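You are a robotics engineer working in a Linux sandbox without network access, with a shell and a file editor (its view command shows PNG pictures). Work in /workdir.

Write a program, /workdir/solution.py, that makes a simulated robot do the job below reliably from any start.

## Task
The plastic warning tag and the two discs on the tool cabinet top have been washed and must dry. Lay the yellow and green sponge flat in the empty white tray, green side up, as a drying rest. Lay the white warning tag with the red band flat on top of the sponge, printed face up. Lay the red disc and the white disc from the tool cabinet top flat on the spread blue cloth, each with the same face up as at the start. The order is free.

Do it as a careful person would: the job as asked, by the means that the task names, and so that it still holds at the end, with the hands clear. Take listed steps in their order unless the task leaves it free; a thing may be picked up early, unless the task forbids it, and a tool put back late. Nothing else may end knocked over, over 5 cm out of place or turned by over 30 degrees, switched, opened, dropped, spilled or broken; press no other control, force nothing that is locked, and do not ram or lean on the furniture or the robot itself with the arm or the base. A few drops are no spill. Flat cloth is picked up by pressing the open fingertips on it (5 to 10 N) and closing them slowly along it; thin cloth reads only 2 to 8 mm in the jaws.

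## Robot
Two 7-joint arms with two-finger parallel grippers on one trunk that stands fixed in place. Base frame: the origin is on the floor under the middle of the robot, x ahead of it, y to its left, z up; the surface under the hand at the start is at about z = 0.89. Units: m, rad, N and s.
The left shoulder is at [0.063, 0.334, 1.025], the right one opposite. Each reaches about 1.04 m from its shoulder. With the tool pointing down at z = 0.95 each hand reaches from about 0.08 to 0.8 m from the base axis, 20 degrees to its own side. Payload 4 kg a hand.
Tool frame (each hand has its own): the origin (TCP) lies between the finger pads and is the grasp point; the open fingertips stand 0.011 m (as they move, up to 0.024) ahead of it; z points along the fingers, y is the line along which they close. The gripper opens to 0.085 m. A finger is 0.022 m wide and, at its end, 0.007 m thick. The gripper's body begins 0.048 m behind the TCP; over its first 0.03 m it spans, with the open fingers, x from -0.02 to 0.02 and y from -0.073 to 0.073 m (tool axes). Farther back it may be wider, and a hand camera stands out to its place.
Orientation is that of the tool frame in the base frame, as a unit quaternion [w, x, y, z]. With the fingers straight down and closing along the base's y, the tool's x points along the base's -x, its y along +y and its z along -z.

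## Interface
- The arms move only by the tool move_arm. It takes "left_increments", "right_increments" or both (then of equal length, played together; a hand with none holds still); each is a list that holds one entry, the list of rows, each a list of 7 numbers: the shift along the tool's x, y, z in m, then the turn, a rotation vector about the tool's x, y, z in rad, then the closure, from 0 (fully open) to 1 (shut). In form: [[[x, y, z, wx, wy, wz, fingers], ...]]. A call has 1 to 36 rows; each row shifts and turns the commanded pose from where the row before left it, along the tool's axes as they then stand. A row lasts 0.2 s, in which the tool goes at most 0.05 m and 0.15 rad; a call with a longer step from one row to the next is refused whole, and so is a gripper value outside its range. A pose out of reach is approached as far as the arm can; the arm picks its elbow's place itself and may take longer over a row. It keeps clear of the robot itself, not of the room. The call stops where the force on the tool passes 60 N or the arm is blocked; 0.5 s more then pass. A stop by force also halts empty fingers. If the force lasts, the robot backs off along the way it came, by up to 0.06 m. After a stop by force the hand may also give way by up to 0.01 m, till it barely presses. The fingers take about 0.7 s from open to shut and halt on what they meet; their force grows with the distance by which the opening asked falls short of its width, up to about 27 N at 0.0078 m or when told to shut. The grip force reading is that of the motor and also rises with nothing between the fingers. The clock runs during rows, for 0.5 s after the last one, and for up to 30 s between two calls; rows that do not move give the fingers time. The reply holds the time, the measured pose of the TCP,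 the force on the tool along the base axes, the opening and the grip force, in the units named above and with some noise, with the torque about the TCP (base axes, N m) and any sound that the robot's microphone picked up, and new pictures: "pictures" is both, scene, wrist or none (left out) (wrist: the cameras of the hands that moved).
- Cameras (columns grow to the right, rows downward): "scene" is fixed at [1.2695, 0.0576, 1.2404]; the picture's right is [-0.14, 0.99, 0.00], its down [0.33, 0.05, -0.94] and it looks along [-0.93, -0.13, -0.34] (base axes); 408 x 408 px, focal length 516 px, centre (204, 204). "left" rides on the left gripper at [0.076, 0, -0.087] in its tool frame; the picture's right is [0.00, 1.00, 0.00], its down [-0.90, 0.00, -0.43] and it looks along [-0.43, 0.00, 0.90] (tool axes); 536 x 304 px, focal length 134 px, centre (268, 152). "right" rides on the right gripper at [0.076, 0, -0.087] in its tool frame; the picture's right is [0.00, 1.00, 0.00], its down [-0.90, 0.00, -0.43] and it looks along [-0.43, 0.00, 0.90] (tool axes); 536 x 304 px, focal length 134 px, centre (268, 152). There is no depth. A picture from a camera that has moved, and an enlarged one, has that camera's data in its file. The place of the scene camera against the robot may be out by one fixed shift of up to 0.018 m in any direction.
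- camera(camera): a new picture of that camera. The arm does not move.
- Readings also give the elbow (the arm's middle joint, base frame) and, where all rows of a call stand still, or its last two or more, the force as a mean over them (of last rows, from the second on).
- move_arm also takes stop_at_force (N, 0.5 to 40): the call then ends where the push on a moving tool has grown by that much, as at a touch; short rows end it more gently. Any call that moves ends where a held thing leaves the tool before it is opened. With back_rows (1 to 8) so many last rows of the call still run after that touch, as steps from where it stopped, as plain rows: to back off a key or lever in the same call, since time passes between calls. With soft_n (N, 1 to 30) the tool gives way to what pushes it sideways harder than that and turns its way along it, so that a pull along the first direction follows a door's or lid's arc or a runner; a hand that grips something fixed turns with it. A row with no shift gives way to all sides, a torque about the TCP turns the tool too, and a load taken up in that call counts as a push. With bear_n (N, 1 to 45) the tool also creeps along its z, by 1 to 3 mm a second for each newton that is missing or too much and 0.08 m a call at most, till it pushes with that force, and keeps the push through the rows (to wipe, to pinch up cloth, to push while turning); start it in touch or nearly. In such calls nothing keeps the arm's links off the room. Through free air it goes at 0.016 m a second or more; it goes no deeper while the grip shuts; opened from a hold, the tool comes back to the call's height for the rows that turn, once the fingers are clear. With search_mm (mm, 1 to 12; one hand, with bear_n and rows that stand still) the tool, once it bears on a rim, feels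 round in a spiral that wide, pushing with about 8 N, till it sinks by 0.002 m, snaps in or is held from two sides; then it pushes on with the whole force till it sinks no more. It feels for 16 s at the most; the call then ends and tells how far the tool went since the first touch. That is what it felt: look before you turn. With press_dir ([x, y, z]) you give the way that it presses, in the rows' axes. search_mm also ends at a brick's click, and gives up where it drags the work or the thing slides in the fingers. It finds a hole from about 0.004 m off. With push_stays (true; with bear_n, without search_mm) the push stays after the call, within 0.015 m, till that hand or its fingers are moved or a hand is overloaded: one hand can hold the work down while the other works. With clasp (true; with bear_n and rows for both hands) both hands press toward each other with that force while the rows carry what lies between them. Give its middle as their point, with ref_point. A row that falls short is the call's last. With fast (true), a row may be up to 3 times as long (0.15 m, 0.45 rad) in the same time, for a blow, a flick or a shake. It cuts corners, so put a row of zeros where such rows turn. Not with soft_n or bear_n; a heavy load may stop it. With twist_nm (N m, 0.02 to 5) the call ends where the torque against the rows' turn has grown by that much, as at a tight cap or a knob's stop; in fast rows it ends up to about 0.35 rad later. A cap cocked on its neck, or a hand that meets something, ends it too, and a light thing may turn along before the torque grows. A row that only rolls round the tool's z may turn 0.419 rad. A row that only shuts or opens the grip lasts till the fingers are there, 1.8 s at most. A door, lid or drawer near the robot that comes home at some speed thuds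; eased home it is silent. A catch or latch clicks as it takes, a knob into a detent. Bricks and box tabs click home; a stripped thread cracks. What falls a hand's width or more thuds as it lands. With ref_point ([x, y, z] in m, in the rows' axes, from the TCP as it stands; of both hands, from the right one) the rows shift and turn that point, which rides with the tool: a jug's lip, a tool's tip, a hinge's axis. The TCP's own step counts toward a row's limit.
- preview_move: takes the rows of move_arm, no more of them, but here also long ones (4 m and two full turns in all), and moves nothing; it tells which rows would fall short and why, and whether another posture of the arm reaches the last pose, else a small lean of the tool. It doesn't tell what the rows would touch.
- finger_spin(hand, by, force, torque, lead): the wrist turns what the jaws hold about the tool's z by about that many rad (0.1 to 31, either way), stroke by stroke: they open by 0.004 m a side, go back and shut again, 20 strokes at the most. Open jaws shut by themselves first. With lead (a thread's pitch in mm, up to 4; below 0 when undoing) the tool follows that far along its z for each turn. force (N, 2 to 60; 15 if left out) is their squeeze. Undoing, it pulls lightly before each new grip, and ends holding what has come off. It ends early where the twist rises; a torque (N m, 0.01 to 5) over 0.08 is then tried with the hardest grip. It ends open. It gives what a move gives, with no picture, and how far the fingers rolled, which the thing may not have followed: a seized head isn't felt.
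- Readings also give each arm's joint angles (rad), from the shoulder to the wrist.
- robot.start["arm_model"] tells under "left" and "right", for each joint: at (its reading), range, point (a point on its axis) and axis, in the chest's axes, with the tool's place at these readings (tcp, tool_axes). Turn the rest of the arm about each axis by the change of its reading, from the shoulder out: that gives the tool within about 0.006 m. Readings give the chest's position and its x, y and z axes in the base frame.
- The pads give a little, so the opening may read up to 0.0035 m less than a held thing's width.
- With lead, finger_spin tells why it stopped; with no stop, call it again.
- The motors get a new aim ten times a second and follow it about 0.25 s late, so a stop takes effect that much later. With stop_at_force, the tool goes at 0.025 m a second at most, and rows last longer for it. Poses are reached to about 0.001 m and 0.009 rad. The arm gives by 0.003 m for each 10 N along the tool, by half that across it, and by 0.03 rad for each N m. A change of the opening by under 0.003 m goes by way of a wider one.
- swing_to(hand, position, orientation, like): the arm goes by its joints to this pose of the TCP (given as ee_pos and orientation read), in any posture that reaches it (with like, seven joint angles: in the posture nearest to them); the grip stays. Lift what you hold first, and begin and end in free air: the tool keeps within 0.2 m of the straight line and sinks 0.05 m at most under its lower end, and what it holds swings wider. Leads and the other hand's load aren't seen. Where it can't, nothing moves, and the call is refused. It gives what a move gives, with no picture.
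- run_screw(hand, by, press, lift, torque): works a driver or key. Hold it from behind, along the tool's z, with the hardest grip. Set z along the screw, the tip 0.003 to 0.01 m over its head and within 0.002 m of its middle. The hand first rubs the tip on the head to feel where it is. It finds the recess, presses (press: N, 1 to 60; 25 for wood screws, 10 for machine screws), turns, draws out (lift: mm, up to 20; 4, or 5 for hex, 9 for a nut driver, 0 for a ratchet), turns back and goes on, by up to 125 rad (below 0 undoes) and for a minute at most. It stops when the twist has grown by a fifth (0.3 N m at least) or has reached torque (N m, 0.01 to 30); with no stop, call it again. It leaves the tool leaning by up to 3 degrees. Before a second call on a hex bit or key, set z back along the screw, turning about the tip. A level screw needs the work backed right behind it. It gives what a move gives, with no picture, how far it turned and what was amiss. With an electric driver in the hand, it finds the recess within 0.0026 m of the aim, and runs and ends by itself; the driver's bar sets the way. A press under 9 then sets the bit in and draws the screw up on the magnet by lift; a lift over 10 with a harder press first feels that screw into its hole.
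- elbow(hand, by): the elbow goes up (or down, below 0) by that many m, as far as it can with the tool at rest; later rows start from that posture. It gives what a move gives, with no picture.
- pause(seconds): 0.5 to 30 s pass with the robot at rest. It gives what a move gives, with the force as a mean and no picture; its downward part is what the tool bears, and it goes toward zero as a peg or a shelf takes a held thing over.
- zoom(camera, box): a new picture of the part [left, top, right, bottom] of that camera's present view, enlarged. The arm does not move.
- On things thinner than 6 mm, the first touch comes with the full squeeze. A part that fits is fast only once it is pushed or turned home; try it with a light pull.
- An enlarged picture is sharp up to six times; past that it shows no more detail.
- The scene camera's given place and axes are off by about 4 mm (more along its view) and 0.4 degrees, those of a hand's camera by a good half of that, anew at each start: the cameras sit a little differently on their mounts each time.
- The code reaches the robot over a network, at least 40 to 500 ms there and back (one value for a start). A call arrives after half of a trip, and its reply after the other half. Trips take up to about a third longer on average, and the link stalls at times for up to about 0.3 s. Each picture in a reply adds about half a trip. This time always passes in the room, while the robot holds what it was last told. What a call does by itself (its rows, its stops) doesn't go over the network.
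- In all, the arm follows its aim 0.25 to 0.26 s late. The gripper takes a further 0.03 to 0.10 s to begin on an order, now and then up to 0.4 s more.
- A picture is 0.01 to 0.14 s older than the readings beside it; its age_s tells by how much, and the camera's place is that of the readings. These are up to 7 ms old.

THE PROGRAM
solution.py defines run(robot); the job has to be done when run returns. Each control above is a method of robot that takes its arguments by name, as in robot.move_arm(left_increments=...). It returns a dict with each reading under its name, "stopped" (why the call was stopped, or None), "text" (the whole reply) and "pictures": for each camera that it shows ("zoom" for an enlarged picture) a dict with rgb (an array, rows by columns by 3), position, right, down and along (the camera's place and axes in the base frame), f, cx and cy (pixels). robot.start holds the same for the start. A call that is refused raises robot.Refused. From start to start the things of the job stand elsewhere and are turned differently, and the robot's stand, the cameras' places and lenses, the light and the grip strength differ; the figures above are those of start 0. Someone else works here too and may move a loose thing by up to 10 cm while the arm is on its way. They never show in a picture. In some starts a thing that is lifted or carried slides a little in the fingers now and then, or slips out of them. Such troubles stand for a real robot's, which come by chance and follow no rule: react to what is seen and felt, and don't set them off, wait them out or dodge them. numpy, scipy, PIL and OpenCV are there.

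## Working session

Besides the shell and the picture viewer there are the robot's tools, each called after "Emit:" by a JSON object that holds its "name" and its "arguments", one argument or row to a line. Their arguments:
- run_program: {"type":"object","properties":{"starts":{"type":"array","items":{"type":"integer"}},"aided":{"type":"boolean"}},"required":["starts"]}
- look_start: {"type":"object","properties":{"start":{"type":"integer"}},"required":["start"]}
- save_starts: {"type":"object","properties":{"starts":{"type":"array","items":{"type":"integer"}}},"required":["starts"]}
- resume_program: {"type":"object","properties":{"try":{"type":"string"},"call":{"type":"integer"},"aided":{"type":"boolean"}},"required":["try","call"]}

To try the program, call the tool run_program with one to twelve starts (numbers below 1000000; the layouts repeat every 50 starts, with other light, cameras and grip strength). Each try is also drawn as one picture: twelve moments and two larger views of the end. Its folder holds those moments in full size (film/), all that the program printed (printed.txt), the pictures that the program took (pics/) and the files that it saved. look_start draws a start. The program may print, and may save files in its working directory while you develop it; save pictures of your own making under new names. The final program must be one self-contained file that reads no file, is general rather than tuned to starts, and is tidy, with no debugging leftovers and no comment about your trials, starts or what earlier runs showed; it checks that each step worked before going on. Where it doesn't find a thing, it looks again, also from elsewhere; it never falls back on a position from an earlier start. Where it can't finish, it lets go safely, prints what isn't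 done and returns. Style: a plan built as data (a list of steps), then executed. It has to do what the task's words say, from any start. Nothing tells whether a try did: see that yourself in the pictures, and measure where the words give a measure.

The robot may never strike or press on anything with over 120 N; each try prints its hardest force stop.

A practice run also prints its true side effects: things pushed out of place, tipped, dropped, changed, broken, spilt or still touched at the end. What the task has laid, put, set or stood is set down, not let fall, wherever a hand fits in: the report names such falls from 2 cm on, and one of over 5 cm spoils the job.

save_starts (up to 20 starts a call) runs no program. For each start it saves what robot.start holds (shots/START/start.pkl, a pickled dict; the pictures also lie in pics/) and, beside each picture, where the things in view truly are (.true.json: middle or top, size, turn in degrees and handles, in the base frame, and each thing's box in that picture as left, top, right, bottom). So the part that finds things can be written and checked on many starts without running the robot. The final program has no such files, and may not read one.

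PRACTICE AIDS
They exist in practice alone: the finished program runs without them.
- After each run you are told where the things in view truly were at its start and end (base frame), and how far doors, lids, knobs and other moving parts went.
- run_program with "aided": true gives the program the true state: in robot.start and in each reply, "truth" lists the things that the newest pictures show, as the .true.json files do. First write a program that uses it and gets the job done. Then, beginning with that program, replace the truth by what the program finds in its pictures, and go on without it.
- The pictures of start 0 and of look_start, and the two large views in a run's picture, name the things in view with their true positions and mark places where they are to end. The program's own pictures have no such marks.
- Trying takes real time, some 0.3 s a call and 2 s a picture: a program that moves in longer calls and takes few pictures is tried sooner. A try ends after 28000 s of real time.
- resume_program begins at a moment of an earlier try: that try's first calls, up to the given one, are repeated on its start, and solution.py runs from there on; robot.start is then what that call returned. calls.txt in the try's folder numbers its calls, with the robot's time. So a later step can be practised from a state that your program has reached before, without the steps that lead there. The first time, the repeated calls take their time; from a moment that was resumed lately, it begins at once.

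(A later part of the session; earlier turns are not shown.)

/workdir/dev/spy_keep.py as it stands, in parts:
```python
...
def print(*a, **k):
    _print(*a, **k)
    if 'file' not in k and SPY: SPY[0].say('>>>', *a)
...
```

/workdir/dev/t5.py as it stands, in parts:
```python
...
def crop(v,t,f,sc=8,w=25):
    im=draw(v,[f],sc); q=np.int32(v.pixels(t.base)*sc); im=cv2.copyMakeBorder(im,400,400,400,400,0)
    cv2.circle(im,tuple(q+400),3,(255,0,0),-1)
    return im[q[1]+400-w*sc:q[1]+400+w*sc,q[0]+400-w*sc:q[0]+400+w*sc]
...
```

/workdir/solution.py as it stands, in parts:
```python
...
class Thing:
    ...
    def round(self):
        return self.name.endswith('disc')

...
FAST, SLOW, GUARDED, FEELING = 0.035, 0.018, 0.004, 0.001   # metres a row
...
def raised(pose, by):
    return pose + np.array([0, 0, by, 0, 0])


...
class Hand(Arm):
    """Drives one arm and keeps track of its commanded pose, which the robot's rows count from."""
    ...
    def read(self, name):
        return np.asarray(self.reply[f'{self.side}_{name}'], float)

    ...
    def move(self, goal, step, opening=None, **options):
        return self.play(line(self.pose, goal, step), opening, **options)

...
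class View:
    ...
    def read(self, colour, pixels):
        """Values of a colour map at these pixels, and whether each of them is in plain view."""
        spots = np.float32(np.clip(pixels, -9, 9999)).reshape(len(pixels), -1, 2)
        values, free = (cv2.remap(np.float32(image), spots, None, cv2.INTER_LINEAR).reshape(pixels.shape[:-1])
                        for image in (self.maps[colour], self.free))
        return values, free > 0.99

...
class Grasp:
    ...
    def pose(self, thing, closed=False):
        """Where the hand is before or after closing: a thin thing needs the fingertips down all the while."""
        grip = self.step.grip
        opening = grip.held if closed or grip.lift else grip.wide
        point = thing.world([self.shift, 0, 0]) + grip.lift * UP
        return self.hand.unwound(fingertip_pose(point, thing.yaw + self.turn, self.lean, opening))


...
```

```bash
cd /workdir; python3 - <<'E'
from PIL import Image
d='runs/035_start3039/'
ims=[]
for f in ['film/09_156s.png','film/10_188s.png','film/11_199s.png']:
    im=Image.open(d+f); print(im.size)
    w,h=im.size
    ims.append(im.crop((int(w*.15),int(h*.40),int(w*.65),int(h*.70))).resize((640,384),Image.LANCZOS))
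for f in ['pics/105_left.png','pics/119_left.png','pics/128_left.png','pics/132_left.png','pics/133_right.png']:
    im=Image.open(d+f)
    ims.append(im.crop((148,0,388,144)).resize((640,384),Image.LANCZOS) if '13' not in f else im.resize((640,363)))
W=Image.new('RGB',(1280,384*4))
for i,im in enumerate(ims): W.paste(im,((i%2)*640,(i//2)*384))
W.save('dev/v3039.png')
E
cat dev/build.sh; ls dev
```

```text
(640, 400)
(640, 400)
(640, 400)
#!/bin/bash
# usage: build.sh final | stub | spy [extra file]
cd /workdir
cat src/a_model.py src/b_arm.py src/c_vision.py src/d_job.py > dev/prog.py
cp dev/prog.py solution.py
if [ "$1" != final ]; then
  cat dev/aid.py >> solution.py
  [ "$1" = stub ] && echo "STUB = True" >> solution.py || echo "STUB = False" >> solution.py
  [ -n "$2" ] && cat "$2" >> solution.py
fi
python3 -c "import ast;ast.parse(open('solution.py').read())"
aid.py
base.py
bot.py
build.sh
chk.py
col.py
creep.py
data.py
drops.py
drops_far.py
drops_tag.py
final.py
heldstat.py
hist.py
kin.py
lay.py
lf.sh
lg.sh
ll.sh
mont.py
moves.py
offmirror.py
offplan.py
prog.py
rel.py
replay.py
rim.py
see.py
shots.py
solution_024.py
solution_029.py
spy_keep.py
src_019
src_024
src_027
src_029
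sub.py
t1.py
t10.py
t11.py
t2.py
t3.py
t4.py
t5.py
t6.py
t7.py
t8.py
t9.py
v3039.png
vis.py
```

View /workdir/dev/v3039.png

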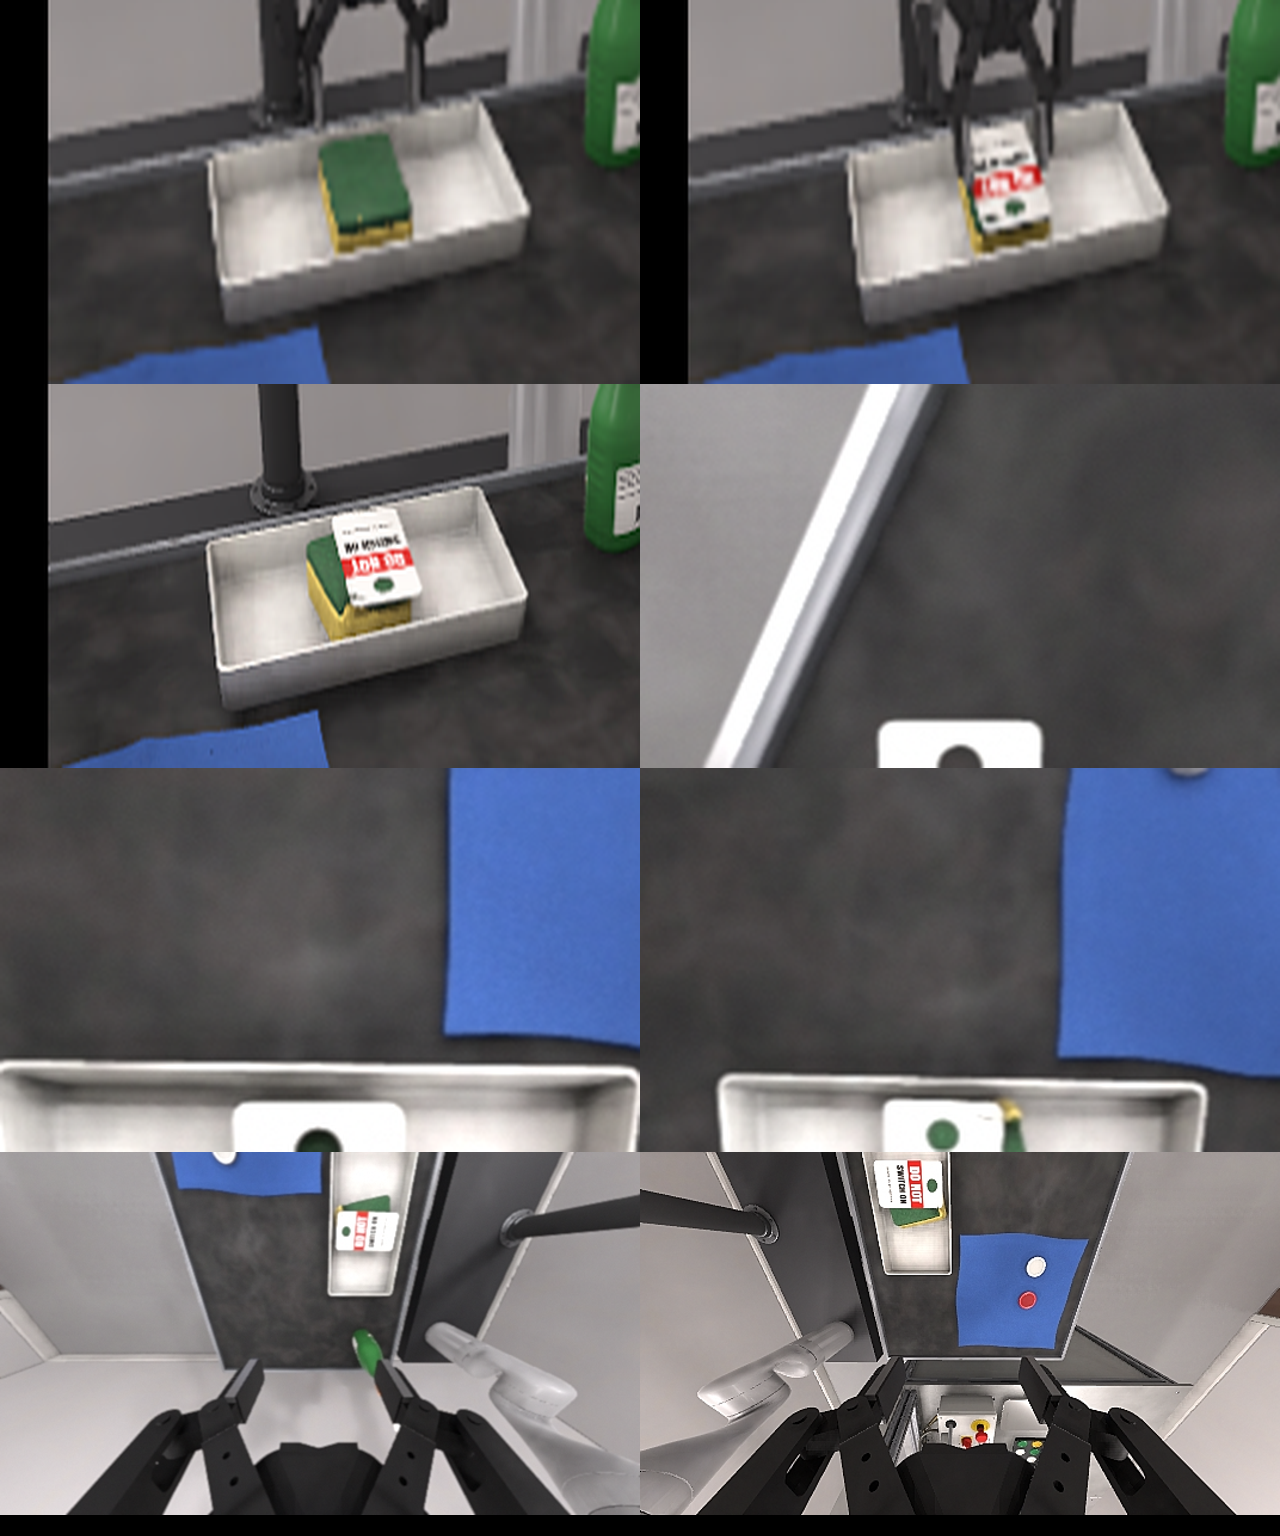

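```bash
cd /workdir; cat dev/aid.py; echo -----; cat dev/rel.py; echo -----; cat dev/creep.py; echo ----; cat dev/final.py; cat dev/hist.py
```

```text
# ======== development appendix (never part of the final file) ========
import pickle, time
np.set_printoptions(precision=3, suppress=True, linewidth=200)
NAMES = {'stock tray': 'tray', 'microfibre cloth': 'cloth', 'sponge': 'sponge', 'warning tag': 'tag', 'red disc': 'red disc', 'white disc': 'white disc', 'spray bottle': 'bottle'}
def true_things(truth):
    out = {}
    for t in truth or []:
        n = NAMES.get(t['name'])
        if not n: continue
        c = np.array(t['centre'], float); slope = (0., 0.)
        if 'corners' in t:
            k = np.array(t['corners'])[:, :2]; e = [k[1] - k[0] + k[2] - k[3], k[2] - k[1] + k[3] - k[0]]
            e = max(e, key=np.linalg.norm); yaw = np.arctan2(e[1], e[0])
            c[2] = c[2] - 0.016 if n == 'sponge' else TOP
        else:
            yaw = np.radians(t['yaw']) + {'tag': np.pi / 2, 'bottle': np.pi}.get(n, 0); slope = (np.radians(t.get('tilt', 0)), 0.)
            c[2] = np.mean(t['foot_top_z']) - SIZES[n][2] / 2
            if n.endswith('disc'): yaw = 0.
        out[n] = Thing(n, c, yaw, slope)
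    return out
class Spy:
    def __init__(s, robot):
        s.r = robot; s.start = robot.start; s.Refused = robot.Refused; s.truth = {}; s.n = 0; s.log = open('log.txt', 'w'); s.shots = []; s.job = None
    def say(s, *a): print(*a, file=s.log); s.log.flush()
    def __getattr__(s, name):
        def call(**kw):
            rep = getattr(s.r, name)(**kw); s.n += 1
            if rep.get('pictures'): s.truth.update(true_things(rep.get('truth')))
            if name == 'move_arm':
                import inspect
                who = [f.function for f in inspect.stack()[1:7] if f.function not in ('play', 'move', 'follow', 'rest', 'do', 'execute', 'run')][:2]
                for h in s.job.hands:
                    if h.side + '_increments' in kw:
                        old = h.reply; h.reply = rep; m = h.measured(); roll = h.measured_axes()[2, 1]
                        el = h.read('elbow') - h.joints(m)[0]
                        s.say(f"{s.n:3d} t={rep['t']:5.1f} {'<'.join(who):18s} {h.side[0]} n={len(kw[h.side + '_increments'][0]):2d}", m, 'e', ((m - h.pose) * 1e3).round(0).astype(int), f'roll {roll*1e3:.0f} F', np.array(rep.get(h.side + '_mean force', rep[h.side + '_force'])).round(1), 'w', rep[h.side + '_opening'], 'g', rep[h.side + '_gripper_force'], 'el', (el * 1e3).round(0).astype(int), 'q7 %.2f' % h.read('joint angles')[6], (rep['stopped'] or '')[:60], 'SHORT' if 'out of reach' in rep['text'] else '')
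                        h.reply = old
            return rep
        return call
_study = Job.study
def study(self, shots):
    spy = self.robot
    held = [h.load.at(h.measured()) for h in self.hands if h.load]
    spy.shots.append(dict(n=spy.n, shots=[({k: (cv2.imencode('.png', v)[1] if k == 'rgb' else v) for k, v in p.items()}, q, o) for p, q, o in shots], hands=[(h.side, h.measured(), float(h.read('opening'))) for h in self.hands], truth={k: (v.base, v.yaw, v.slope) for k, v in spy.truth.items()}, known={k: (v.base, v.yaw, v.slope) for k, v in self.things.items()}, held=[(v.name, v.base, v.yaw, v.slope) for v in held]))
    t0 = time.process_time(); seen = _study(self, shots); s = ''
    for n in sorted(seen):
        a = self.things[n]
        if n in spy.truth:
            b = spy.truth[n]; e = np.degrees(wrap(a.yaw - b.yaw, {'cloth': np.pi / 2, 'tag': 2 * np.pi, 'bottle': 2 * np.pi}.get(n, np.pi))) * (not a.round)
            s += f" {n[:3]}{((a.base - b.base) * 1e3).round(0).astype(int)}{e:.0f}" + (f"/{np.degrees(a.slope).round()}t{np.degrees(b.tilt):.0f}" if max(a.tilt, b.tilt) > .02 else '')
        else: s += f" {n[:3]}{a.base}{np.degrees(a.yaw):.0f}" + (f"/{np.degrees(a.slope).round()}" if a.tilt > .02 else '')
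    spy.say(f'{spy.n:3d} look#{len(spy.shots) - 1} x{len(shots)} {time.process_time() - t0:.1f}s', s)
    return seen
Job.study = study
_print = print
def print(*a, **k):
    _print(*a, **k)
    if 'file' not in k and SPY: SPY[0].say('>>>', *a)
SPY = []
def run(robot):
    spy = Spy(robot); SPY.append(spy); job = spy.job = Job(spy)
    try:
        job.execute(globals().get('DEV_PLAN', PLAN))
    finally:
        pickle.dump(spy.shots, open('shots.pkl', 'wb'))
-----

def run(robot):
    h = Hand(robot, 'right'); h.opening = 0.054
    def show(w):
        t = {x['name']: x for x in robot.camera(camera='scene')['truth']}
        print(w, (h.read('ee_pos') * 1e3).round(1)[1:], h.read('opening'), h.read('force'), [np.int32(np.array(t[n]['centre']) * 1e3 + .5)[1:].tolist() for n in ('stock tray', 'sponge', 'warning tag') if n in t])
    show('start')
    BODY
-----
import sys,glob,pickle,re,numpy as np
for pat in sys.argv[1:]:
  for d in sorted(glob.glob(f'/workdir/runs/{pat}_*')):
    try: S=pickle.load(open(d+'/shots.pkl','rb'))
    except Exception: continue
    L=open(d+'/log.txt').read().split('\n')
    idx=[i for i,l in enumerate(L) if 'let_go<put' in l]
    if not idx: continue
    j=idx[-2]; i=j
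    while 'look#' not in L[i]: i-=1
    k=j
    while 'look#' not in L[k]: k+=1
    a,b=(S[int(re.search(r'look#(\d+)',L[x]).group(1))]['truth'] for x in (i,k))
    if b['tag'][0][2]<.92: continue
    c,s=np.cos(b['tray'][1]),np.sin(b['tray'][1]); f=lambda v: int(round((v[0]*c+v[1]*s)*1e3))
    feels=[(re.findall(r'-?\d+\.?\d*',l.split('[')[1])[2], re.findall(r'-?\d+\.?\d*',l.split('F [')[1])[2]) for l in L[i:j] if 'feel_down' in l]
    print(d[-12:].strip('/s'), 'tray',f(b['tray'][0]-a['tray'][0]),'spo',f(b['sponge'][0]-a['sponge'][0]),'off0',f(b['tag'][0]-a['sponge'][0]),' '.join(z[2:]+':'+F for z,F in feels))
----
exec(open('/workdir/dev/vis.py').read())
for r in sorted(glob.glob('/workdir/runs/'+sys.argv[1]+'_*')):
    S=shots(r.split('/')[-1]); T=S[-1]['truth']
    tl={n:round(float(np.degrees(T[n][2][0]))) for n in ('red disc','white disc','tag') if n in T}
    d=(np.array(T['tag'][0])-T['sponge'][0])[:2]*1e3
    print(r[-12:],tl,'tag-sponge',d.round(), 'dyaw', round(float(np.degrees(wrap(T['tag'][1]-T['sponge'][1],np.pi)))))
exec(open('/workdir/dev/vis.py').read())
for r in sorted(glob.glob('/workdir/runs/'+sys.argv[1]+'_*')):
    S=shots(r.split('/')[-1]); out=[]
    for k in range(1,len(S)):
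        for n in sys.argv[2:]:
            a,b=S[k-1]['truth'].get(n),S[k]['truth'].get(n)
            if a and b and np.linalg.norm(np.array(a[0])-b[0])>.0012: out.append(f"{n}#{k}({S[k-1]['n']}-{S[k]['n']}){((np.array(b[0])-a[0])*1e3).round()[:2]}")
    print(r[-11:],*out)
```

```bash
cd /workdir; cp solution.py dev/solution_035.py; cp -r src dev/src_035; python3 dev/creep.py 030 031; dev/build.sh spy
```

```text
30_start2037 tray -3 spo -3 off0 0 947:0.7
```

Emit:
{"name": "run_program", "arguments": {
  "starts": [3039],
  "aided": true
}}

```text
start 3039: the program ran to its end; ended at 200 s after 109 calls; force stops 0; side effects: none; picture: runs/036_start3039/film.png
truly, at the start (base frame, m): sponge middle [0.498, 0.277, 0.906]; white stock tray top [0.41, 0.02, 0.893], turned 90.0 degrees; warning tag middle [0.7, 0.213, 0.891], turned -152.0 degrees; red disc middle [0.53, 0.028, 0.892], turned 102.0 degrees; microfibre cloth middle [0.624, -0.168, 0.893]; white disc middle [0.606, 0.126, 0.892], turned 31.0 degrees; spray bottle trigger middle [0.369, 0.319, 1.07], turned to -0.0 degrees (shut 0.0, open 20.0); spray bottle middle [0.38, 0.29, 1.002], turned -70.0 degrees; stock tray middle [0.41, 0.02, 0.905], turned 90.0 degrees; top tool cabinet drawer middle [0.653, 0.02, 0.776], slid to 0.0 (shut 0.0, open 0.415)
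truly, at the end (base frame, m): sponge middle [0.411, 0.018, 0.91]; white stock tray top [0.41, 0.02, 0.893], turned 90.0 degrees; warning tag middle [0.412, 0.019, 0.927], turned -89.0 degrees; red disc middle [0.657, -0.169, 0.898], turned 99.0 degrees; microfibre cloth middle [0.624, -0.168, 0.893]; white disc middle [0.662, -0.097, 0.898], turned 29.0 degrees; spray bottle trigger middle [0.369, 0.319, 1.07], turned to -0.0 degrees (shut 0.0, open 20.0); spray bottle middle [0.38, 0.29, 1.002], turned -70.0 degrees; stock tray middle [0.41, 0.02, 0.905], turned 90.0 degrees
truly, parts that move: spray bottle trigger turns from 0 (shut) to 20 (open) degrees: -0 at the start, -0 to -0 on the way, -0 at the end; top tool cabinet drawer slides from 0 (shut) to 415 (open) mm: 0 at the start, 0 to 0 on the way, 0 at the end; emergency stop button slides from 0 (shut) to 8 (open) mm: 0 at the start, 0 to 0 on the way, 0 at the end; main switch turns from 0 (shut) to 90 (open) degrees: 90 at the start, 90 to 90 on the way, 90 at the end; lamp switch turns from 0 (shut) to 90 (open) degrees: 0 at the start, 0 to 0 on the way, 0 at the end
done: the red disc flat on the cloth
done: the white disc flat on the cloth
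done: the sponge flat in the tray, green side up
done: the tag flat on the sponge, printed face up
```

```bash
cd /workdir; tail -22 runs/036_start3039/log.txt | cut -c1-230; cat > dev/show.py <<'E'

def run(robot):
    np.set_printoptions(precision=4, suppress=True, linewidth=200)
    print(robot.start['text'][:900])
    t = {x['name']: x for x in robot.camera(camera='scene')['truth']}
    for n in ('stock tray', 'sponge', 'warning tag'): print(t.get(n))
E
dev/build.sh final; cat dev/show.py >> solution.py
```

```text
 91 t=173.1 pick               l n= 4 [ 0.7    0.213  0.926  2.064 -0.298] e [ 0  1  1  3 -1] roll -3 F [-0.5  0.7 -0.7] w 0.0595 g 11.5 el [ 18 100 -31] q7 0.75  
 92 t=176.8 travel<carry       l n=15 [ 0.551  0.021  0.926  3.159 -0.301] e [ 0  0  0  1 -4] roll -6 F [-0.4 -1.  -0.3] w 0.0595 g 11.3 el [18 19 -4] q7 -0.93  
 93 look#18 x1 0.3s  clo[0 2 0]-1 red[-1  0 -1]-0 spo[-2  1 -1]0 tra[0 0 0]0 whi[-1  0 -1]-0
 94 look#19 x1 0.2s  red[-1  0 -1]-0 tag[0 0 0]-0 whi[-1  0 -1]-0
 95 t=178.9 carry              l n= 3 [ 0.55   0.022  0.926  3.159 -0.297] e [0 1 0 0 4] roll 5 F [ 0.1  0.6 -0.1] w 0.0595 g 11.2 el [20 25  0] q7 -0.92  
 96 t=182.1 travel<carry       l n=12 [ 0.409  0.019  0.958  3.157 -0.291] e [-2  0 -1  0  6] roll 2 F [-1.2 -0.4 -0.2] w 0.0595 g 11.5 el [21 16  1] q7 -1.15  
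 97 look#20 x1 0.4s  tag[-1  0  0]-0 tra[0 0 0]-0
 98 t=183.9 carry              l n= 3 [ 0.41   0.019  0.958  3.157 -0.293] e [ 0  0  0  0 -2] roll 2 F [ 0.1 -0.2 -0. ] w 0.0595 g 10.9 el [21 16  0] q7 -1.15  
 99 t=184.7 put                l n= 1 [ 0.411  0.02   0.958  3.157 -0.299] e [ 1  1  0  0 -2] roll 4 F [-0.6  0.2 -0.2] w 0.0595 g 11.0 el [19 17  2] q7 -1.16  
100 t=185.5 put                l n= 1 [ 0.411  0.02   0.955  3.157 -0.299] e [ 1  0  0  0 -2] roll 2 F [-0.5 -0.6  0.3] w 0.0595 g 11.6 el [22 20  1] q7 -1.16  
101 t=188.0 feel_down<put      l n=20 [ 0.413  0.02   0.947  3.157 -0.299] e [ 2  1 13  0 -2] roll 2 F [0.  0.8 1.3] w 0.0595 g 11.4 el [23 17 -1] q7 -1.19 stopped in row 10 (left hand): the force on the tool changed 
102 t=189.0 put                l n= 2 [ 0.412  0.019  0.949  3.157 -0.299] e [ 2  0  0  0 -2] roll 2 F [ 0.5  0.1 -0.1] w 0.0595 g 11.7 el [20 18 -1] q7 -1.19  
103 t=190.8 let_go<put         l n= 3 [ 0.412  0.019  0.949  3.157 -0.299] e [ 2  0  0  0 -2] roll 2 F [ 0.1  0.2 -0. ] w 0.0779 g 0.1 el [22 18 -2] q7 -1.19  
104 t=192.2 let_go<put         l n= 4 [ 0.412  0.02   1.008  3.157 -0.301] e [ 1  0  0  0 -4] roll 4 F [0.4 0.4 1. ] w 0.0779 g 0.1 el [19 15 -1] q7 -1.10  
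105 look#21 x1 0.3s  clo[0 2 0]-1 tag[-1  1 -1]-0 tra[0 0 0]0
106 t=196.0 travel<survey      l n=13 [ 0.5    0.149  1.19   1.571 -0.001] e [ 0 -1  0  0 -1] roll -1 F [-0.3  0.2  0.2] w 0.085 g 0.0 el [23 43 -4] q7 1.03  
107 t=199.4 travel<survey      r n=14 [ 0.5   -0.15   1.188  4.715  0.003] e [ 0  0 -2  3  3] roll -0 F [ 0.7 -0.4 -0.5] w 0.085 g 0.0 el [  6 -15   1] q7 1.14  
109 look#22 x2 2.3s  cab[0.541 0.02  0.89 ]90 clo[0 2 0]-1 red[-1  0 -1]-0 spo[-1  2 -1]0 tag[-1  1 -1]-0 tra[0 0 0]0 whi[-1  0 -1]-0
>>> done: the red disc flat on the cloth
>>> done: the white disc flat on the cloth
>>> done: the sponge flat in the tray, green side up
>>> done: the tag flat on the sponge, printed face up
```

Emit:
{"name": "resume_program", "arguments": {
  "try": "035_start3039",
  "call": 101,
  "aided": true
}}

```text
start 3039: the program ran to its end; ended at 186 s after 1 calls; force stops 0; side effects: warning tag is still touched; picture: runs/037_start3039/film.png
truly, at the start (base frame, m): sponge middle [0.498, 0.277, 0.906]; white stock tray top [0.41, 0.02, 0.893], turned 90.0 degrees; warning tag middle [0.7, 0.213, 0.891], turned -152.0 degrees; red disc middle [0.53, 0.028, 0.892], turned 102.0 degrees; microfibre cloth middle [0.624, -0.168, 0.893]; white disc middle [0.606, 0.126, 0.892], turned 31.0 degrees; spray bottle trigger middle [0.369, 0.319, 1.07], turned to -0.0 degrees (shut 0.0, open 20.0); spray bottle middle [0.38, 0.29, 1.002], turned -70.0 degrees; stock tray middle [0.41, 0.02, 0.905], turned 90.0 degrees; top tool cabinet drawer middle [0.653, 0.02, 0.776], slid to 0.0 (shut 0.0, open 0.415)
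truly, at the end (base frame, m): sponge middle [0.411, 0.019, 0.91]; white stock tray top [0.41, 0.019, 0.893], turned 90.0 degrees; warning tag middle [0.409, 0.019, 0.927], turned -89.0 degrees; red disc middle [0.658, -0.17, 0.898], turned 100.0 degrees; microfibre cloth middle [0.624, -0.168, 0.893]; white disc middle [0.662, -0.097, 0.898], turned 29.0 degrees; stock tray middle [0.41, 0.019, 0.905], turned 90.0 degrees; spray bottle middle [0.38, 0.29, 1.002], turned -70.0 degrees; top tool cabinet drawer middle [0.653, 0.02, 0.776], slid to 0.0 (shut 0.0, open 0.415); spray bottle trigger middle [0.369, 0.319, 1.07], turned to -0.0 degrees (shut 0.0, open 20.0); emergency stop button middle [0.565, -0.572, 0.969], slid to 0.0 (shut 0.0, open 0.008); main switch middle [0.522, -0.645, 0.946], turned to 90.0 degrees (shut 0.0, open 90.0); lamp switch middle [0.522, -0.71, 0.946], turned to 0.0 degrees (shut 0.0, open 90.0)
truly, parts that move: spray bottle trigger turns from 0 (shut) to 20 (open) degrees: -0 at the start, -0 to -0 on the way, -0 at the end; top tool cabinet drawer slides from 0 (shut) to 415 (open) mm: 0 at the start, 0 to 0 on the way, 0 at the end; emergency stop button slides from 0 (shut) to 8 (open) mm: 0 at the start, 0 to 0 on the way, 0 at the end; main switch turns from 0 (shut) to 90 (open) degrees: 90 at the start, 90 to 90 on the way, 90 at the end; lamp switch turns from 0 (shut) to 90 (open) degrees: 0 at the start, 0 to 0 on the way, 0 at the end
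t: 185.4
left_ee_pos: [0.4116, 0.0191, 0.9474]
left_orientation: [-0.001, 0.989, 0.004, 0.15]
left_force: [0.1, 0.3, 0.0]
left_torque: [-0.02, 0.0, 0.0]
left_opening: 0.0595
left_gripper_force: 11.4
left_joint angles: [0.74, 0.363, -0.175, 1.808, 0.408, 0.829, -1.162]
left_elbow: [0.174, 0.2342, 1.4189]
right_ee_pos: [0.3904, -0.3892, 1.1902]
right_orientation: [0.0, 0.994, -0.108, -0.001]
right_force: [-0.4, 0.3, 0.0]
right_torque: [0.06, 0.0, 0.03]
right_opening: 0.0541
right_gripper_force: 0.1
right_joint angles: [0.047, 0.058, 0.251, 1.339, -0.016, 1.749, -0.016]
right_elbow: [0.0875, -0.3345, 1.4465]
left joints allow a turn about the tool's z of: [4.887, -2.793]
chest position: [-0.0002, -0.0001, 1.0248]
chest axes: [[1.0, 0.0, 0.0], [0.0, 1.0, 0.0], [0.0, 0.0, 1.0]]
stopped in row 8 (left hand): the force on the tool changed by as much as was asked; the commanded pose now lies on 
{'name': 'stock tray', 'centre': [0.41, 0.019, 0.905], 'size': [0.26, 0.14, 0.03], 'yaw': 90.0, 'tilt': 0, 'foot_top_z': [0.89, 0.92]}
{'name': 'sponge', 'centre': [0.411, 0.019, 0.91], 'corners': [[0.366, 0.048, 0.897], [0.366, -0.012, 0.897], [0.456, -0.011, 0.923], [0.455, 0.049, 0.897]], 'top_z': 0.926}
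{'name': 'warning tag', 'centre': [0.409, 0.019, 0.927], 'size': [0.06, 0.11, 0.002], 'yaw': -89.0, 'tilt': 0, 'foot_top_z': [0.926, 0.928]}
```

```bash
cd /workdir; cat > dev/show.py <<'E'

def run(robot):
    np.set_printoptions(precision=4, suppress=True, linewidth=200)
    h = Hand(robot, 'left'); h.opening = 0.054
    def show(w):
        t = {x['name']: x for x in robot.camera(camera='scene')['truth']}
        F = robot.pause(seconds=0.5)
        print(w, (h.read('ee_pos') * 1e3).round(1), F['left_force'], [np.int32(np.array(t[n]['centre']) * 1e3 + .5).tolist() for n in ('stock tray', 'sponge', 'warning tag') if n in t], t['sponge']['top_z'], t['warning tag']['tilt'])
    show('start')
    h.move(raised(h.pose, 0.950 - h.pose[2]), FEELING); show('down')
    for k in range(9):
        h.move(raised(h.pose, -0.0007), FEELING); show(f'{h.pose[2]:.4f}')
    h.move(raised(h.pose, 0.008), FEELING); show('up')
E
dev/build.sh final; cat dev/show.py >> solution.py
python3 - <<'E'
import glob,re,numpy as np
for pat in ('025','026','027','030','036'):
  for d in sorted(glob.glob(f'/workdir/runs/{pat}_*')):
    try: L=open(d+'/log.txt').read().split('\n')
    except Exception: continue
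    idx=[i for i,l in enumerate(L) if 'let_go<put' in l]
    if not idx: continue
    j=idx[-2]; i=j
    while 'look#' not in L[i]: i-=1
    z=lambda l: float(re.findall(r'-?\d+\.?\d*',l.split('[')[1])[2])
    print(d[-13:], [(l.split()[2][:4], z(l)) for l in L[i+2:j+1]])
E
```

```text
/025_start131 [('put', 0.953), ('put', 0.949), ('feel', 0.943), ('put', 0.943), ('let_', 0.943)]
/025_start132 [('put', 0.96), ('put', 0.955), ('feel', 0.948), ('put', 0.949), ('let_', 0.949)]
/025_start182 [('put', 0.958), ('put', 0.956), ('feel', 0.948), ('put', 0.948), ('let_', 0.949)]
/025_start232 [('put', 0.96), ('put', 0.954), ('feel', 0.948), ('put', 0.948), ('let_', 0.948)]
/026_start303 [('put', 0.956), ('put', 0.952), ('feel', 0.94), ('put', 0.941), ('let_', 0.941)]
/026_start309 [('put', 0.964), ('put', 0.932), ('feel', 0.922), ('put', 0.924), ('let_', 0.924)]
/026_start314 [('put', 0.964), ('put', 0.958), ('feel', 0.947), ('put', 0.948), ('let_', 0.948)]
/026_start320 [('put', 0.955), ('put', 0.95), ('feel', 0.941), ('put', 0.943), ('let_', 0.943)]
/026_start327 [('put', 0.956), ('put', 0.95), ('feel', 0.943), ('put', 0.943), ('let_', 0.943)]
/026_start332 [('put', 0.947), ('put', 0.932), ('feel', 0.924), ('put', 0.926), ('let_', 0.926)]
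/026_start336 [('put', 0.961), ('put', 0.932), ('feel', 0.921), ('put', 0.923), ('let_', 0.923)]
/026_start338 [('put', 0.955), ('put', 0.95), ('feel', 0.942), ('put', 0.943), ('let_', 0.942)]
/027_start309 [('put', 0.955), ('put', 0.951), ('feel', 0.94), ('put', 0.942), ('let_', 0.941)]
/027_start332 [('put', 0.972), ('put', 0.94), ('feel', 0.931), ('put', 0.932), ('let_', 0.932)]
/027_start336 [('put', 0.957), ('put', 0.952), ('feel', 0.942), ('put', 0.943), ('let_', 0.943)]
/027_start382 [('put', 0.966), ('put', 0.936), ('feel', 0.928), ('put', 0.929), ('let_', 0.929)]
/027_start432 [('put', 0.955), ('put', 0.951), ('feel', 0.939), ('put', 0.941), ('let_', 0.941)]
030_start2037 [('put', 0.958), ('put', 0.955), ('feel', 0.947), ('put', 0.948), ('let_', 0.948)]
036_start3039 [('put', 0.958), ('put', 0.955), ('feel', 0.947), ('put', 0.949), ('let_', 0.949)]
```

Emit:
{"name": "resume_program", "arguments": {
  "try": "035_start3039",
  "call": 100,
  "aided": true
}}

```text
start 3039: the program ran to its end; ended at 208 s after 35 calls; force stops 0; side effects: warning tag is still touched; picture: runs/038_start3039/film.png
truly, at the start (base frame, m): sponge middle [0.498, 0.277, 0.906]; white stock tray top [0.41, 0.02, 0.893], turned 90.0 degrees; warning tag middle [0.7, 0.213, 0.891], turned -152.0 degrees; red disc middle [0.53, 0.028, 0.892], turned 102.0 degrees; microfibre cloth middle [0.624, -0.168, 0.893]; white disc middle [0.606, 0.126, 0.892], turned 31.0 degrees; spray bottle trigger middle [0.369, 0.319, 1.07], turned to -0.0 degrees (shut 0.0, open 20.0); spray bottle middle [0.38, 0.29, 1.002], turned -70.0 degrees; stock tray middle [0.41, 0.02, 0.905], turned 90.0 degrees; top tool cabinet drawer middle [0.653, 0.02, 0.776],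 slid to 0.0 (shut 0.0, open 0.415)
truly, at the end (base frame, m): sponge middle [0.405, 0.039, 0.913]; white stock tray top [0.404, 0.042, 0.893], turned 89.0 degrees; warning tag middle [0.407, 0.02, 0.932], turned -89.0 degrees; red disc middle [0.658, -0.17, 0.898], turned 100.0 degrees; microfibre cloth middle [0.624, -0.168, 0.893]; white disc middle [0.662, -0.097, 0.898], turned 29.0 degrees; stock tray middle [0.404, 0.042, 0.905], turned 89.0 degrees; spray bottle middle [0.38, 0.29, 1.002], turned -70.0 degrees; top tool cabinet drawer middle [0.653, 0.02, 0.776], slid to 0.0 (shut 0.0, open 0.415); spray bottle trigger middle [0.369, 0.319, 1.07], turned to -0.0 degrees (shut 0.0, open 20.0); emergency stop button middle [0.565, -0.572, 0.969], slid to 0.0 (shut 0.0, open 0.008); main switch middle [0.522, -0.645, 0.946], turned to 90.0 degrees (shut 0.0, open 90.0); lamp switch middle [0.522, -0.71, 0.946], turned to 0.0 degrees (shut 0.0, open 90.0)
truly, parts that move: spray bottle trigger turns from 0 (shut) to 20 (open) degrees: -0 at the start, -0 to -0 on the way, -0 at the end; top tool cabinet drawer slides from 0 (shut) to 415 (open) mm: 0 at the start, 0 to 0 on the way, 0 at the end; emergency stop button slides from 0 (shut) to 8 (open) mm: 0 at the start, 0 to 0 on the way, 0 at the end; main switch turns from 0 (shut) to 90 (open) degrees: 90 at the start, 90 to 90 on the way, 90 at the end; lamp switch turns from 0 (shut) to 90 (open) degrees: 0 at the start, 0 to 0 on the way, 0 at the end
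start [410.2  20.1 952.9] [-0.3, -0.3, -0.1] [[410, 20, 905], [410, 20, 910], [407, 20, 932]] 0.926 0
down [411.   20.  950.4] [-0.8, 0.8, 0.6] [[410, 20, 905], [410, 20, 910], [408, 20, 930]] 0.926 0
0.9493 [411.   20.  950.4] [-0.9, 1.3, -1.1] [[410, 20, 905], [410, 20, 910], [408, 20, 930]] 0.926 0
0.9486 [410.9  19.9 949.4] [-0.1, 0.4, 0.2] [[410, 20, 905], [410, 20, 910], [408, 20, 929]] 0.926 0
0.9479 [410.9  20.1 948.5] [-1.2, -0.7, 0.2] [[410, 20, 905], [410, 20, 910], [408, 20, 928]] 0.926 0
0.9472 [410.9  20.1 948.6] [-0.5, 0.7, -0.4] [[410, 20, 905], [410, 20, 910], [408, 20, 928]] 0.926 0
0.9465 [409.9  20.1 947.4] [0.2, -0.4, 0.9] [[410, 20, 905], [410, 20, 910], [407, 20, 926]] 0.926 0
0.9458 [410.3  20.8 947. ] [0.3, -0.5, 2.0] [[406, 30, 905], [407, 28, 910], [407, 21, 926]] 0.926 1
0.9451 [410.3  20.4 946.7] [1.0, -1.1, 3.8] [[405, 38, 905], [406, 35, 910], [407, 20, 926]] 0.926 1
0.9444 [410.2  19.9 946.3] [0.1, -0.7, 6.7] [[404, 40, 905], [405, 37, 910], [407, 20, 925]] 0.927 1
0.9437 [410.3  20.9 945.9] [-0.1, -0.5, 5.2] [[404, 41, 905], [405, 39, 910], [407, 21, 925]] 0.926 1
up [410.1  19.4 952.7] [-0.4, 0.6, -0.9] [[404, 42, 905], [405, 39, 913], [407, 19, 932]] 0.933 1
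```

```bash
cd /workdir; cat > dev/show.py <<'E'

def run(robot):
    np.set_printoptions(precision=4, suppress=True, linewidth=200)
    h = Hand(robot, 'left'); h.opening = 0.054
    def show(w):
        t = {x['name']: x for x in robot.camera(camera='scene')['truth']}
        print(w, (h.read('ee_pos') * 1e3).round(1), h.read('force'), [np.int32(np.array(t[n]['centre']) * 1e3 + .5).tolist() for n in ('stock tray', 'sponge', 'warning tag') if n in t], t['sponge']['top_z'], t['warning tag']['tilt'])
    show('start')
    for force, step in ((0.5, 0.0005), (0.7, 0.0005), (1.0, 0.0005), (0.7, 0.001), (1.5, 0.001)):
        zs = []
        for k in range(5):
            h.move(raised(h.pose, 0.958 - h.pose[2]), GUARDED)
            t0 = h.reply['t']
            hit = h.move(raised(h.pose, 0.941 - h.pose[2]), step, stop_at_force=force)
            zs.append((hit, round(h.read('ee_pos')[2] * 1e3, 1), h.read('force')[2], round(h.reply['t'] - t0, 1)))
            h.move(raised(h.pose, 0.0015), FEELING)
        print(force, step, [tuple(float(v) for v in z) for z in zs]); 
        h.move(raised(h.pose, 0.958 - h.pose[2]), GUARDED)
        show('after')
    print(h.reply['text'])
E
dev/build.sh final; cat dev/show.py >> solution.py; grep -h -B12 -A3 "feel_down<put" runs/026_start303/log.txt | tail -18 | cut -c1-200;  grep -h -B3 -A4 "feel_down<pick" runs/026_start303/log.txt | tail -8 | cut -c1-200; grep -h -B3 -A4 "feel_down<pick" runs/036_start3039/log.txt | tail -8 | cut -c1-200
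```

```text
159 t=294.0 let_go<put         r n= 4 [ 0.425 -0.032  0.986  3.137  0.34 ] e [ 0 -1  0 -5 -2] roll -1 F [ 0.1 -0.9 -1.3] w 0.0716 g 0.0 el [-29  52  -6] q7 -0.35  
--
246 look#46 x1 0.2s  tag[-3  0 -1]-0 tra[-1 -1  0]1
247 t=453.5 pick               r n= 1 [ 0.475 -0.034  0.952  3.127  0.289] e [ 0  0  1  6 -8] roll 0 F [-0.4  0.6 -0.3] w 0.0779 g 0.1 el [-33  70 -13] q7 -0.27  
248 t=457.1 feel_down<pick     r n=15 [ 0.476 -0.034  0.939  3.123  0.291] e [ 0  0  1  2 -6] roll -1 F [ 0.2 -0.5  0.1] w 0.0779 g 0.1 el [-35  71 -11] q7 -0.26  
249 t=458.9 pick               r n= 3 [ 0.477 -0.035  0.944  3.123  0.291] e [ 0  0  1  2 -6] roll 1 F [-0.6  0.3 -0.1] w 0.0607 g 21.9 el [-34  70 -14] q7 -0.26  
250 t=460.1 pick               r n= 3 [ 0.477 -0.035  0.944  3.123  0.291] e [ 0  0  1  2 -6] roll 1 F [ 0.2 -0.  -0.3] w 0.0607 g 21.4 el [-34  70 -14] q7 -0.26  
251 t=461.5 pick               r n= 4 [ 0.477 -0.035  0.959  3.123  0.291] e [ 0 -1  1  2 -6] roll 1 F [-0.1  0.1 -0.1] w 0.0607 g 21.7 el [-33  67 -15] q7 -0.27  
252 t=462.8 travel<carry       r n= 3 [ 0.444 -0.034  0.956  3.137  0.281] e [  0   0   0  -1 -10] roll -3 F [-0.4  0.4 -0.1] w 0.0607 g 21.8 el [-36  67 -12] q7 -0.27  
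253 look#47 x1 0.2s  clo[-1  1  0]-1 red[ 1 -1 -1]-0 tag[ 1 -3 -5]2 tra[ 0 -4  0]-0
254 look#48 x1 0.1s  tag[-7 -1 -5]2 tra[ 0 -1  0]-0
255 t=464.7 carry              r n= 3 [ 0.444 -0.034  0.956  3.137  0.281] e [0 0 0 0 0] roll -3 F [-0.1 -0.2 -0.1] w 0.0607 g 22.3 el [-36  67 -12] q7 -0.27  
256 t=465.7 put                r n= 2 [ 0.448 -0.031  0.956  3.137  0.295] e [ 0 -1  0  0  4] roll -1 F [0.1 0.  0. ] w 0.0607 g 21.9 el [-38  69 -15] q7 -0.28  
257 t=466.7 put                r n= 2 [ 0.448 -0.031  0.952  3.137  0.293] e [ 0 -1  0  0  2] roll -1 F [-0.5 -0.4  0.2] w 0.0607 g 22.2 el [-36  68 -16] q7 -0.28  
258 t=470.2 feel_down<put      r n=20 [ 0.449 -0.031  0.94   3.135  0.293] e [ 1 -1  8 -2  2] roll -1 F [ 0.3 -0.4  1.5] w 0.0607 g 22.1 el [-37  69 -11] q7 -0.27 stopped in row 14 (right hand): the f
259 t=471.2 put                r n= 2 [ 0.449 -0.031  0.941  3.135  0.293] e [ 1 -1  0 -2  2] roll -1 F [-0.1 -0.2  0.5] w 0.0607 g 21.9 el [-37  69 -12] q7 -0.27  
260 t=472.7 let_go<put         r n= 3 [ 0.449 -0.03   0.941  3.135  0.293] e [ 0  0  0 -2  2] roll -1 F [-0.   0.1  0.1] w 0.0784 g 0.0 el [-35  69 -11] q7 -0.27  
261 t=474.1 let_go<put         r n= 4 [ 0.449 -0.03   1.002  3.135  0.291] e [ 1  0  0 -2  0] roll -1 F [-0.2  0.2 -0.4] w 0.0784 g 0.0 el [-31  58  -8] q7 -0.32  
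245 t=452.4 approach           r n=13 [ 0.476 -0.034  0.952  3.12   0.303] e [-1  0 -1 -2  7] roll 3 F [ 0.  -0.5 -0.7] w 0.0779 g 0.0 el [-33  70 -11] q7 -0.27  
246 look#46 x1 0.2s  tag[-3  0 -1]-0 tra[-1 -1  0]1
247 t=453.5 pick               r n= 1 [ 0.475 -0.034  0.952  3.127  0.289] e [ 0  0  1  6 -8] roll 0 F [-0.4  0.6 -0.3] w 0.0779 g 0.1 el [-33  70 -13] q7 -0.27  
248 t=457.1 feel_down<pick     r n=15 [ 0.476 -0.034  0.939  3.123  0.291] e [ 0  0  1  2 -6] roll -1 F [ 0.2 -0.5  0.1] w 0.0779 g 0.1 el [-35  71 -11] q7 -0.26  
249 t=458.9 pick               r n= 3 [ 0.477 -0.035  0.944  3.123  0.291] e [ 0  0  1  2 -6] roll 1 F [-0.6  0.3 -0.1] w 0.0607 g 21.9 el [-34  70 -14] q7 -0.26  
250 t=460.1 pick               r n= 3 [ 0.477 -0.035  0.944  3.123  0.291] e [ 0  0  1  2 -6] roll 1 F [ 0.2 -0.  -0.3] w 0.0607 g 21.4 el [-34  70 -14] q7 -0.26  
251 t=461.5 pick               r n= 4 [ 0.477 -0.035  0.959  3.123  0.291] e [ 0 -1  1  2 -6] roll 1 F [-0.1  0.1 -0.1] w 0.0607 g 21.7 el [-33  67 -15] q7 -0.27  
252 t=462.8 travel<carry       r n= 3 [ 0.444 -0.034  0.956  3.137  0.281] e [  0   0   0  -1 -10] roll -3 F [-0.4  0.4 -0.1] w 0.0607 g 21.8 el [-36  67 -12] q7 -0.27  
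 84 t=163.1 approach           l n=12 [ 0.701  0.212  0.92   2.062 -0.3  ] e [ 0  1  2  0 -3] roll 1 F [-0.6  0.1  0.2] w 0.0782 g 0.0 el [ 17 104 -33] q7 0.75  
 85 look#17 x1 0.2s  tag[0 1 0]0
 86 t=164.2 pick               l n= 1 [ 0.702  0.211  0.919  2.064 -0.296] e [0 0 0 4 1] roll -6 F [ 1.1 -0.5  0.5] w 0.0782 g 0.0 el [ 17 104 -32] q7 0.74  
 87 t=168.2 feel_down<pick     l n=21 [ 0.701  0.212  0.906  2.064 -0.294] e [-1  1  7  4  3] roll -5 F [-0.2  0.   1.1] w 0.0782 g 0.2 el [ 16 107 -30] q7 0.74 stopped in row 17 (left hand): the forc
 88 t=169.2 pick               l n= 2 [ 0.701  0.212  0.906  2.063 -0.294] e [0 1 1 3 3] roll -5 F [ 0.9 -0.5  1.8] w 0.0782 g 0.4 el [ 16 107 -30] q7 0.74  
 89 t=170.5 pick<<module>      l n= 3 [ 0.7    0.213  0.912  2.063 -0.296] e [0 0 2 3 1] roll -2 F [ 0.5 -0.3  2.7] w 0.0595 g 9.9 el [ 17 105 -35] q7 0.74  
 90 t=171.7 pick               l n= 3 [ 0.7    0.213  0.912  2.063 -0.297] e [0 0 2 3 0] roll 0 F [-0.1 -0.3  2.7] w 0.0595 g 11.1 el [ 17 105 -35] q7 0.74  
 91 t=173.1 pick               l n= 4 [ 0.7    0.213  0.926  2.064 -0.298] e [ 0  1  1  3 -1] roll -3 F [-0.5  0.7 -0.7] w 0.0595 g 11.5 el [ 18 100 -31] q7 0.75  
```

Emit:
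{"name": "resume_program", "arguments": {
  "try": "035_start3039",
  "call": 100,
  "aided": true
}}

```text
start 3039: the program crashed; ended at 288 s after 47 calls; force stops 0; side effects: warning tag is still touched; picture: runs/039_start3039/film.png
truly, at the start (base frame, m): sponge middle [0.498, 0.277, 0.906]; white stock tray top [0.41, 0.02, 0.893], turned 90.0 degrees; warning tag middle [0.7, 0.213, 0.891], turned -152.0 degrees; red disc middle [0.53, 0.028, 0.892], turned 102.0 degrees; microfibre cloth middle [0.624, -0.168, 0.893]; white disc middle [0.606, 0.126, 0.892], turned 31.0 degrees; spray bottle trigger middle [0.369, 0.319, 1.07], turned to -0.0 degrees (shut 0.0, open 20.0); spray bottle middle [0.38, 0.29, 1.002], turned -70.0 degrees; stock tray middle [0.41, 0.02, 0.905], turned 90.0 degrees; top tool cabinet drawer middle [0.653, 0.02, 0.776], slid to 0.0 (shut 0.0, open 0.415)
truly, at the end (base frame, m): sponge middle [0.411, 0.016, 0.91]; white stock tray top [0.41, 0.014, 0.893], turned 90.0 degrees; warning tag middle [0.423, 0.02, 0.928], turned -89.0 degrees; red disc middle [0.658, -0.17, 0.898], turned 100.0 degrees; microfibre cloth middle [0.624, -0.168, 0.893]; white disc middle [0.662, -0.097, 0.898], turned 29.0 degrees; stock tray middle [0.41, 0.014, 0.905], turned 90.0 degrees; spray bottle middle [0.38, 0.29, 1.002], turned -70.0 degrees; top tool cabinet drawer middle [0.653, 0.02, 0.776], slid to 0.0 (shut 0.0, open 0.415); spray bottle trigger middle [0.369, 0.319, 1.07], turned to -0.0 degrees (shut 0.0, open 20.0); emergency stop button middle [0.565, -0.572, 0.969], slid to 0.0 (shut 0.0, open 0.008); main switch middle [0.522, -0.645, 0.946], turned to 90.0 degrees (shut 0.0, open 90.0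); lamp switch middle [0.522, -0.71, 0.946], turned to 0.0 degrees (shut 0.0, open 90.0)
truly, parts that move: spray bottle trigger turns from 0 (shut) to 20 (open) degrees: -0 at the start, -0 to -0 on the way, -0 at the end; top tool cabinet drawer slides from 0 (shut) to 415 (open) mm: 0 at the start, 0 to 0 on the way, 0 at the end; emergency stop button slides from 0 (shut) to 8 (open) mm: 0 at the start, 0 to 0 on the way, 0 at the end; main switch turns from 0 (shut) to 90 (open) degrees: 90 at the start, 90 to 90 on the way, 90 at the end; lamp switch turns from 0 (shut) to 90 (open) degrees: 0 at the start, 0 to 0 on the way, 0 at the end
start [410.2  20.1 952.9] [ 0.   0.1 -0.5] [[410, 20, 905], [410, 20, 910], [407, 20, 932]] 0.926 0
0.5 0.0005 [(1.0, 947.6, 0.8, 5.3), (1.0, 947.6, 1.1, 5.1), (1.0, 948.1, 1.5, 5.3), (1.0, 947.6, 0.8, 4.9), (1.0, 947.7, 0.5, 4.8)]
after [416.6  20.2 958.3] [0.6 0.9 0.2] [[411, 19, 905], [411, 19, 910], [414, 20, 937]] 0.926 0
0.7 0.0005 [(1.0, 947.2, 1.7, 5.5), (1.0, 947.6, 0.0, 5.0), (1.0, 947.5, -0.1, 5.2), (1.0, 947.6, 1.6, 4.9), (1.0, 947.4, 0.4, 5.3)]
after [421.6  20.5 958.2] [-0.4  0.4  0. ] [[411, 19, 905], [411, 19, 910], [419, 20, 937]] 0.926 0
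Traceback (most recent call last):
  File "solution.py", line 1317, in run
    h.move(raised(h.pose, 0.0015), FEELING)
    ~~~~~~^^^^^^^^^^^^^^^^^^^^^^^^^^^^^^^^^
  File "solution.py", line 441, in move
    return self.play(line(self.pose, goal, step), opening, **options)
           ~~~~~~~~~^^^^^^^^^^^^^^^^^^^^^^^^^^^^^^^^^^^^^^^^^^^^^^^^^
  File "solution.py", line 437, in play
    raise Setback(f'the {self.side} hand ' + (stop or 'fell short of its aim'))
<run_path>.Setback: the left hand fell short of its aim
```

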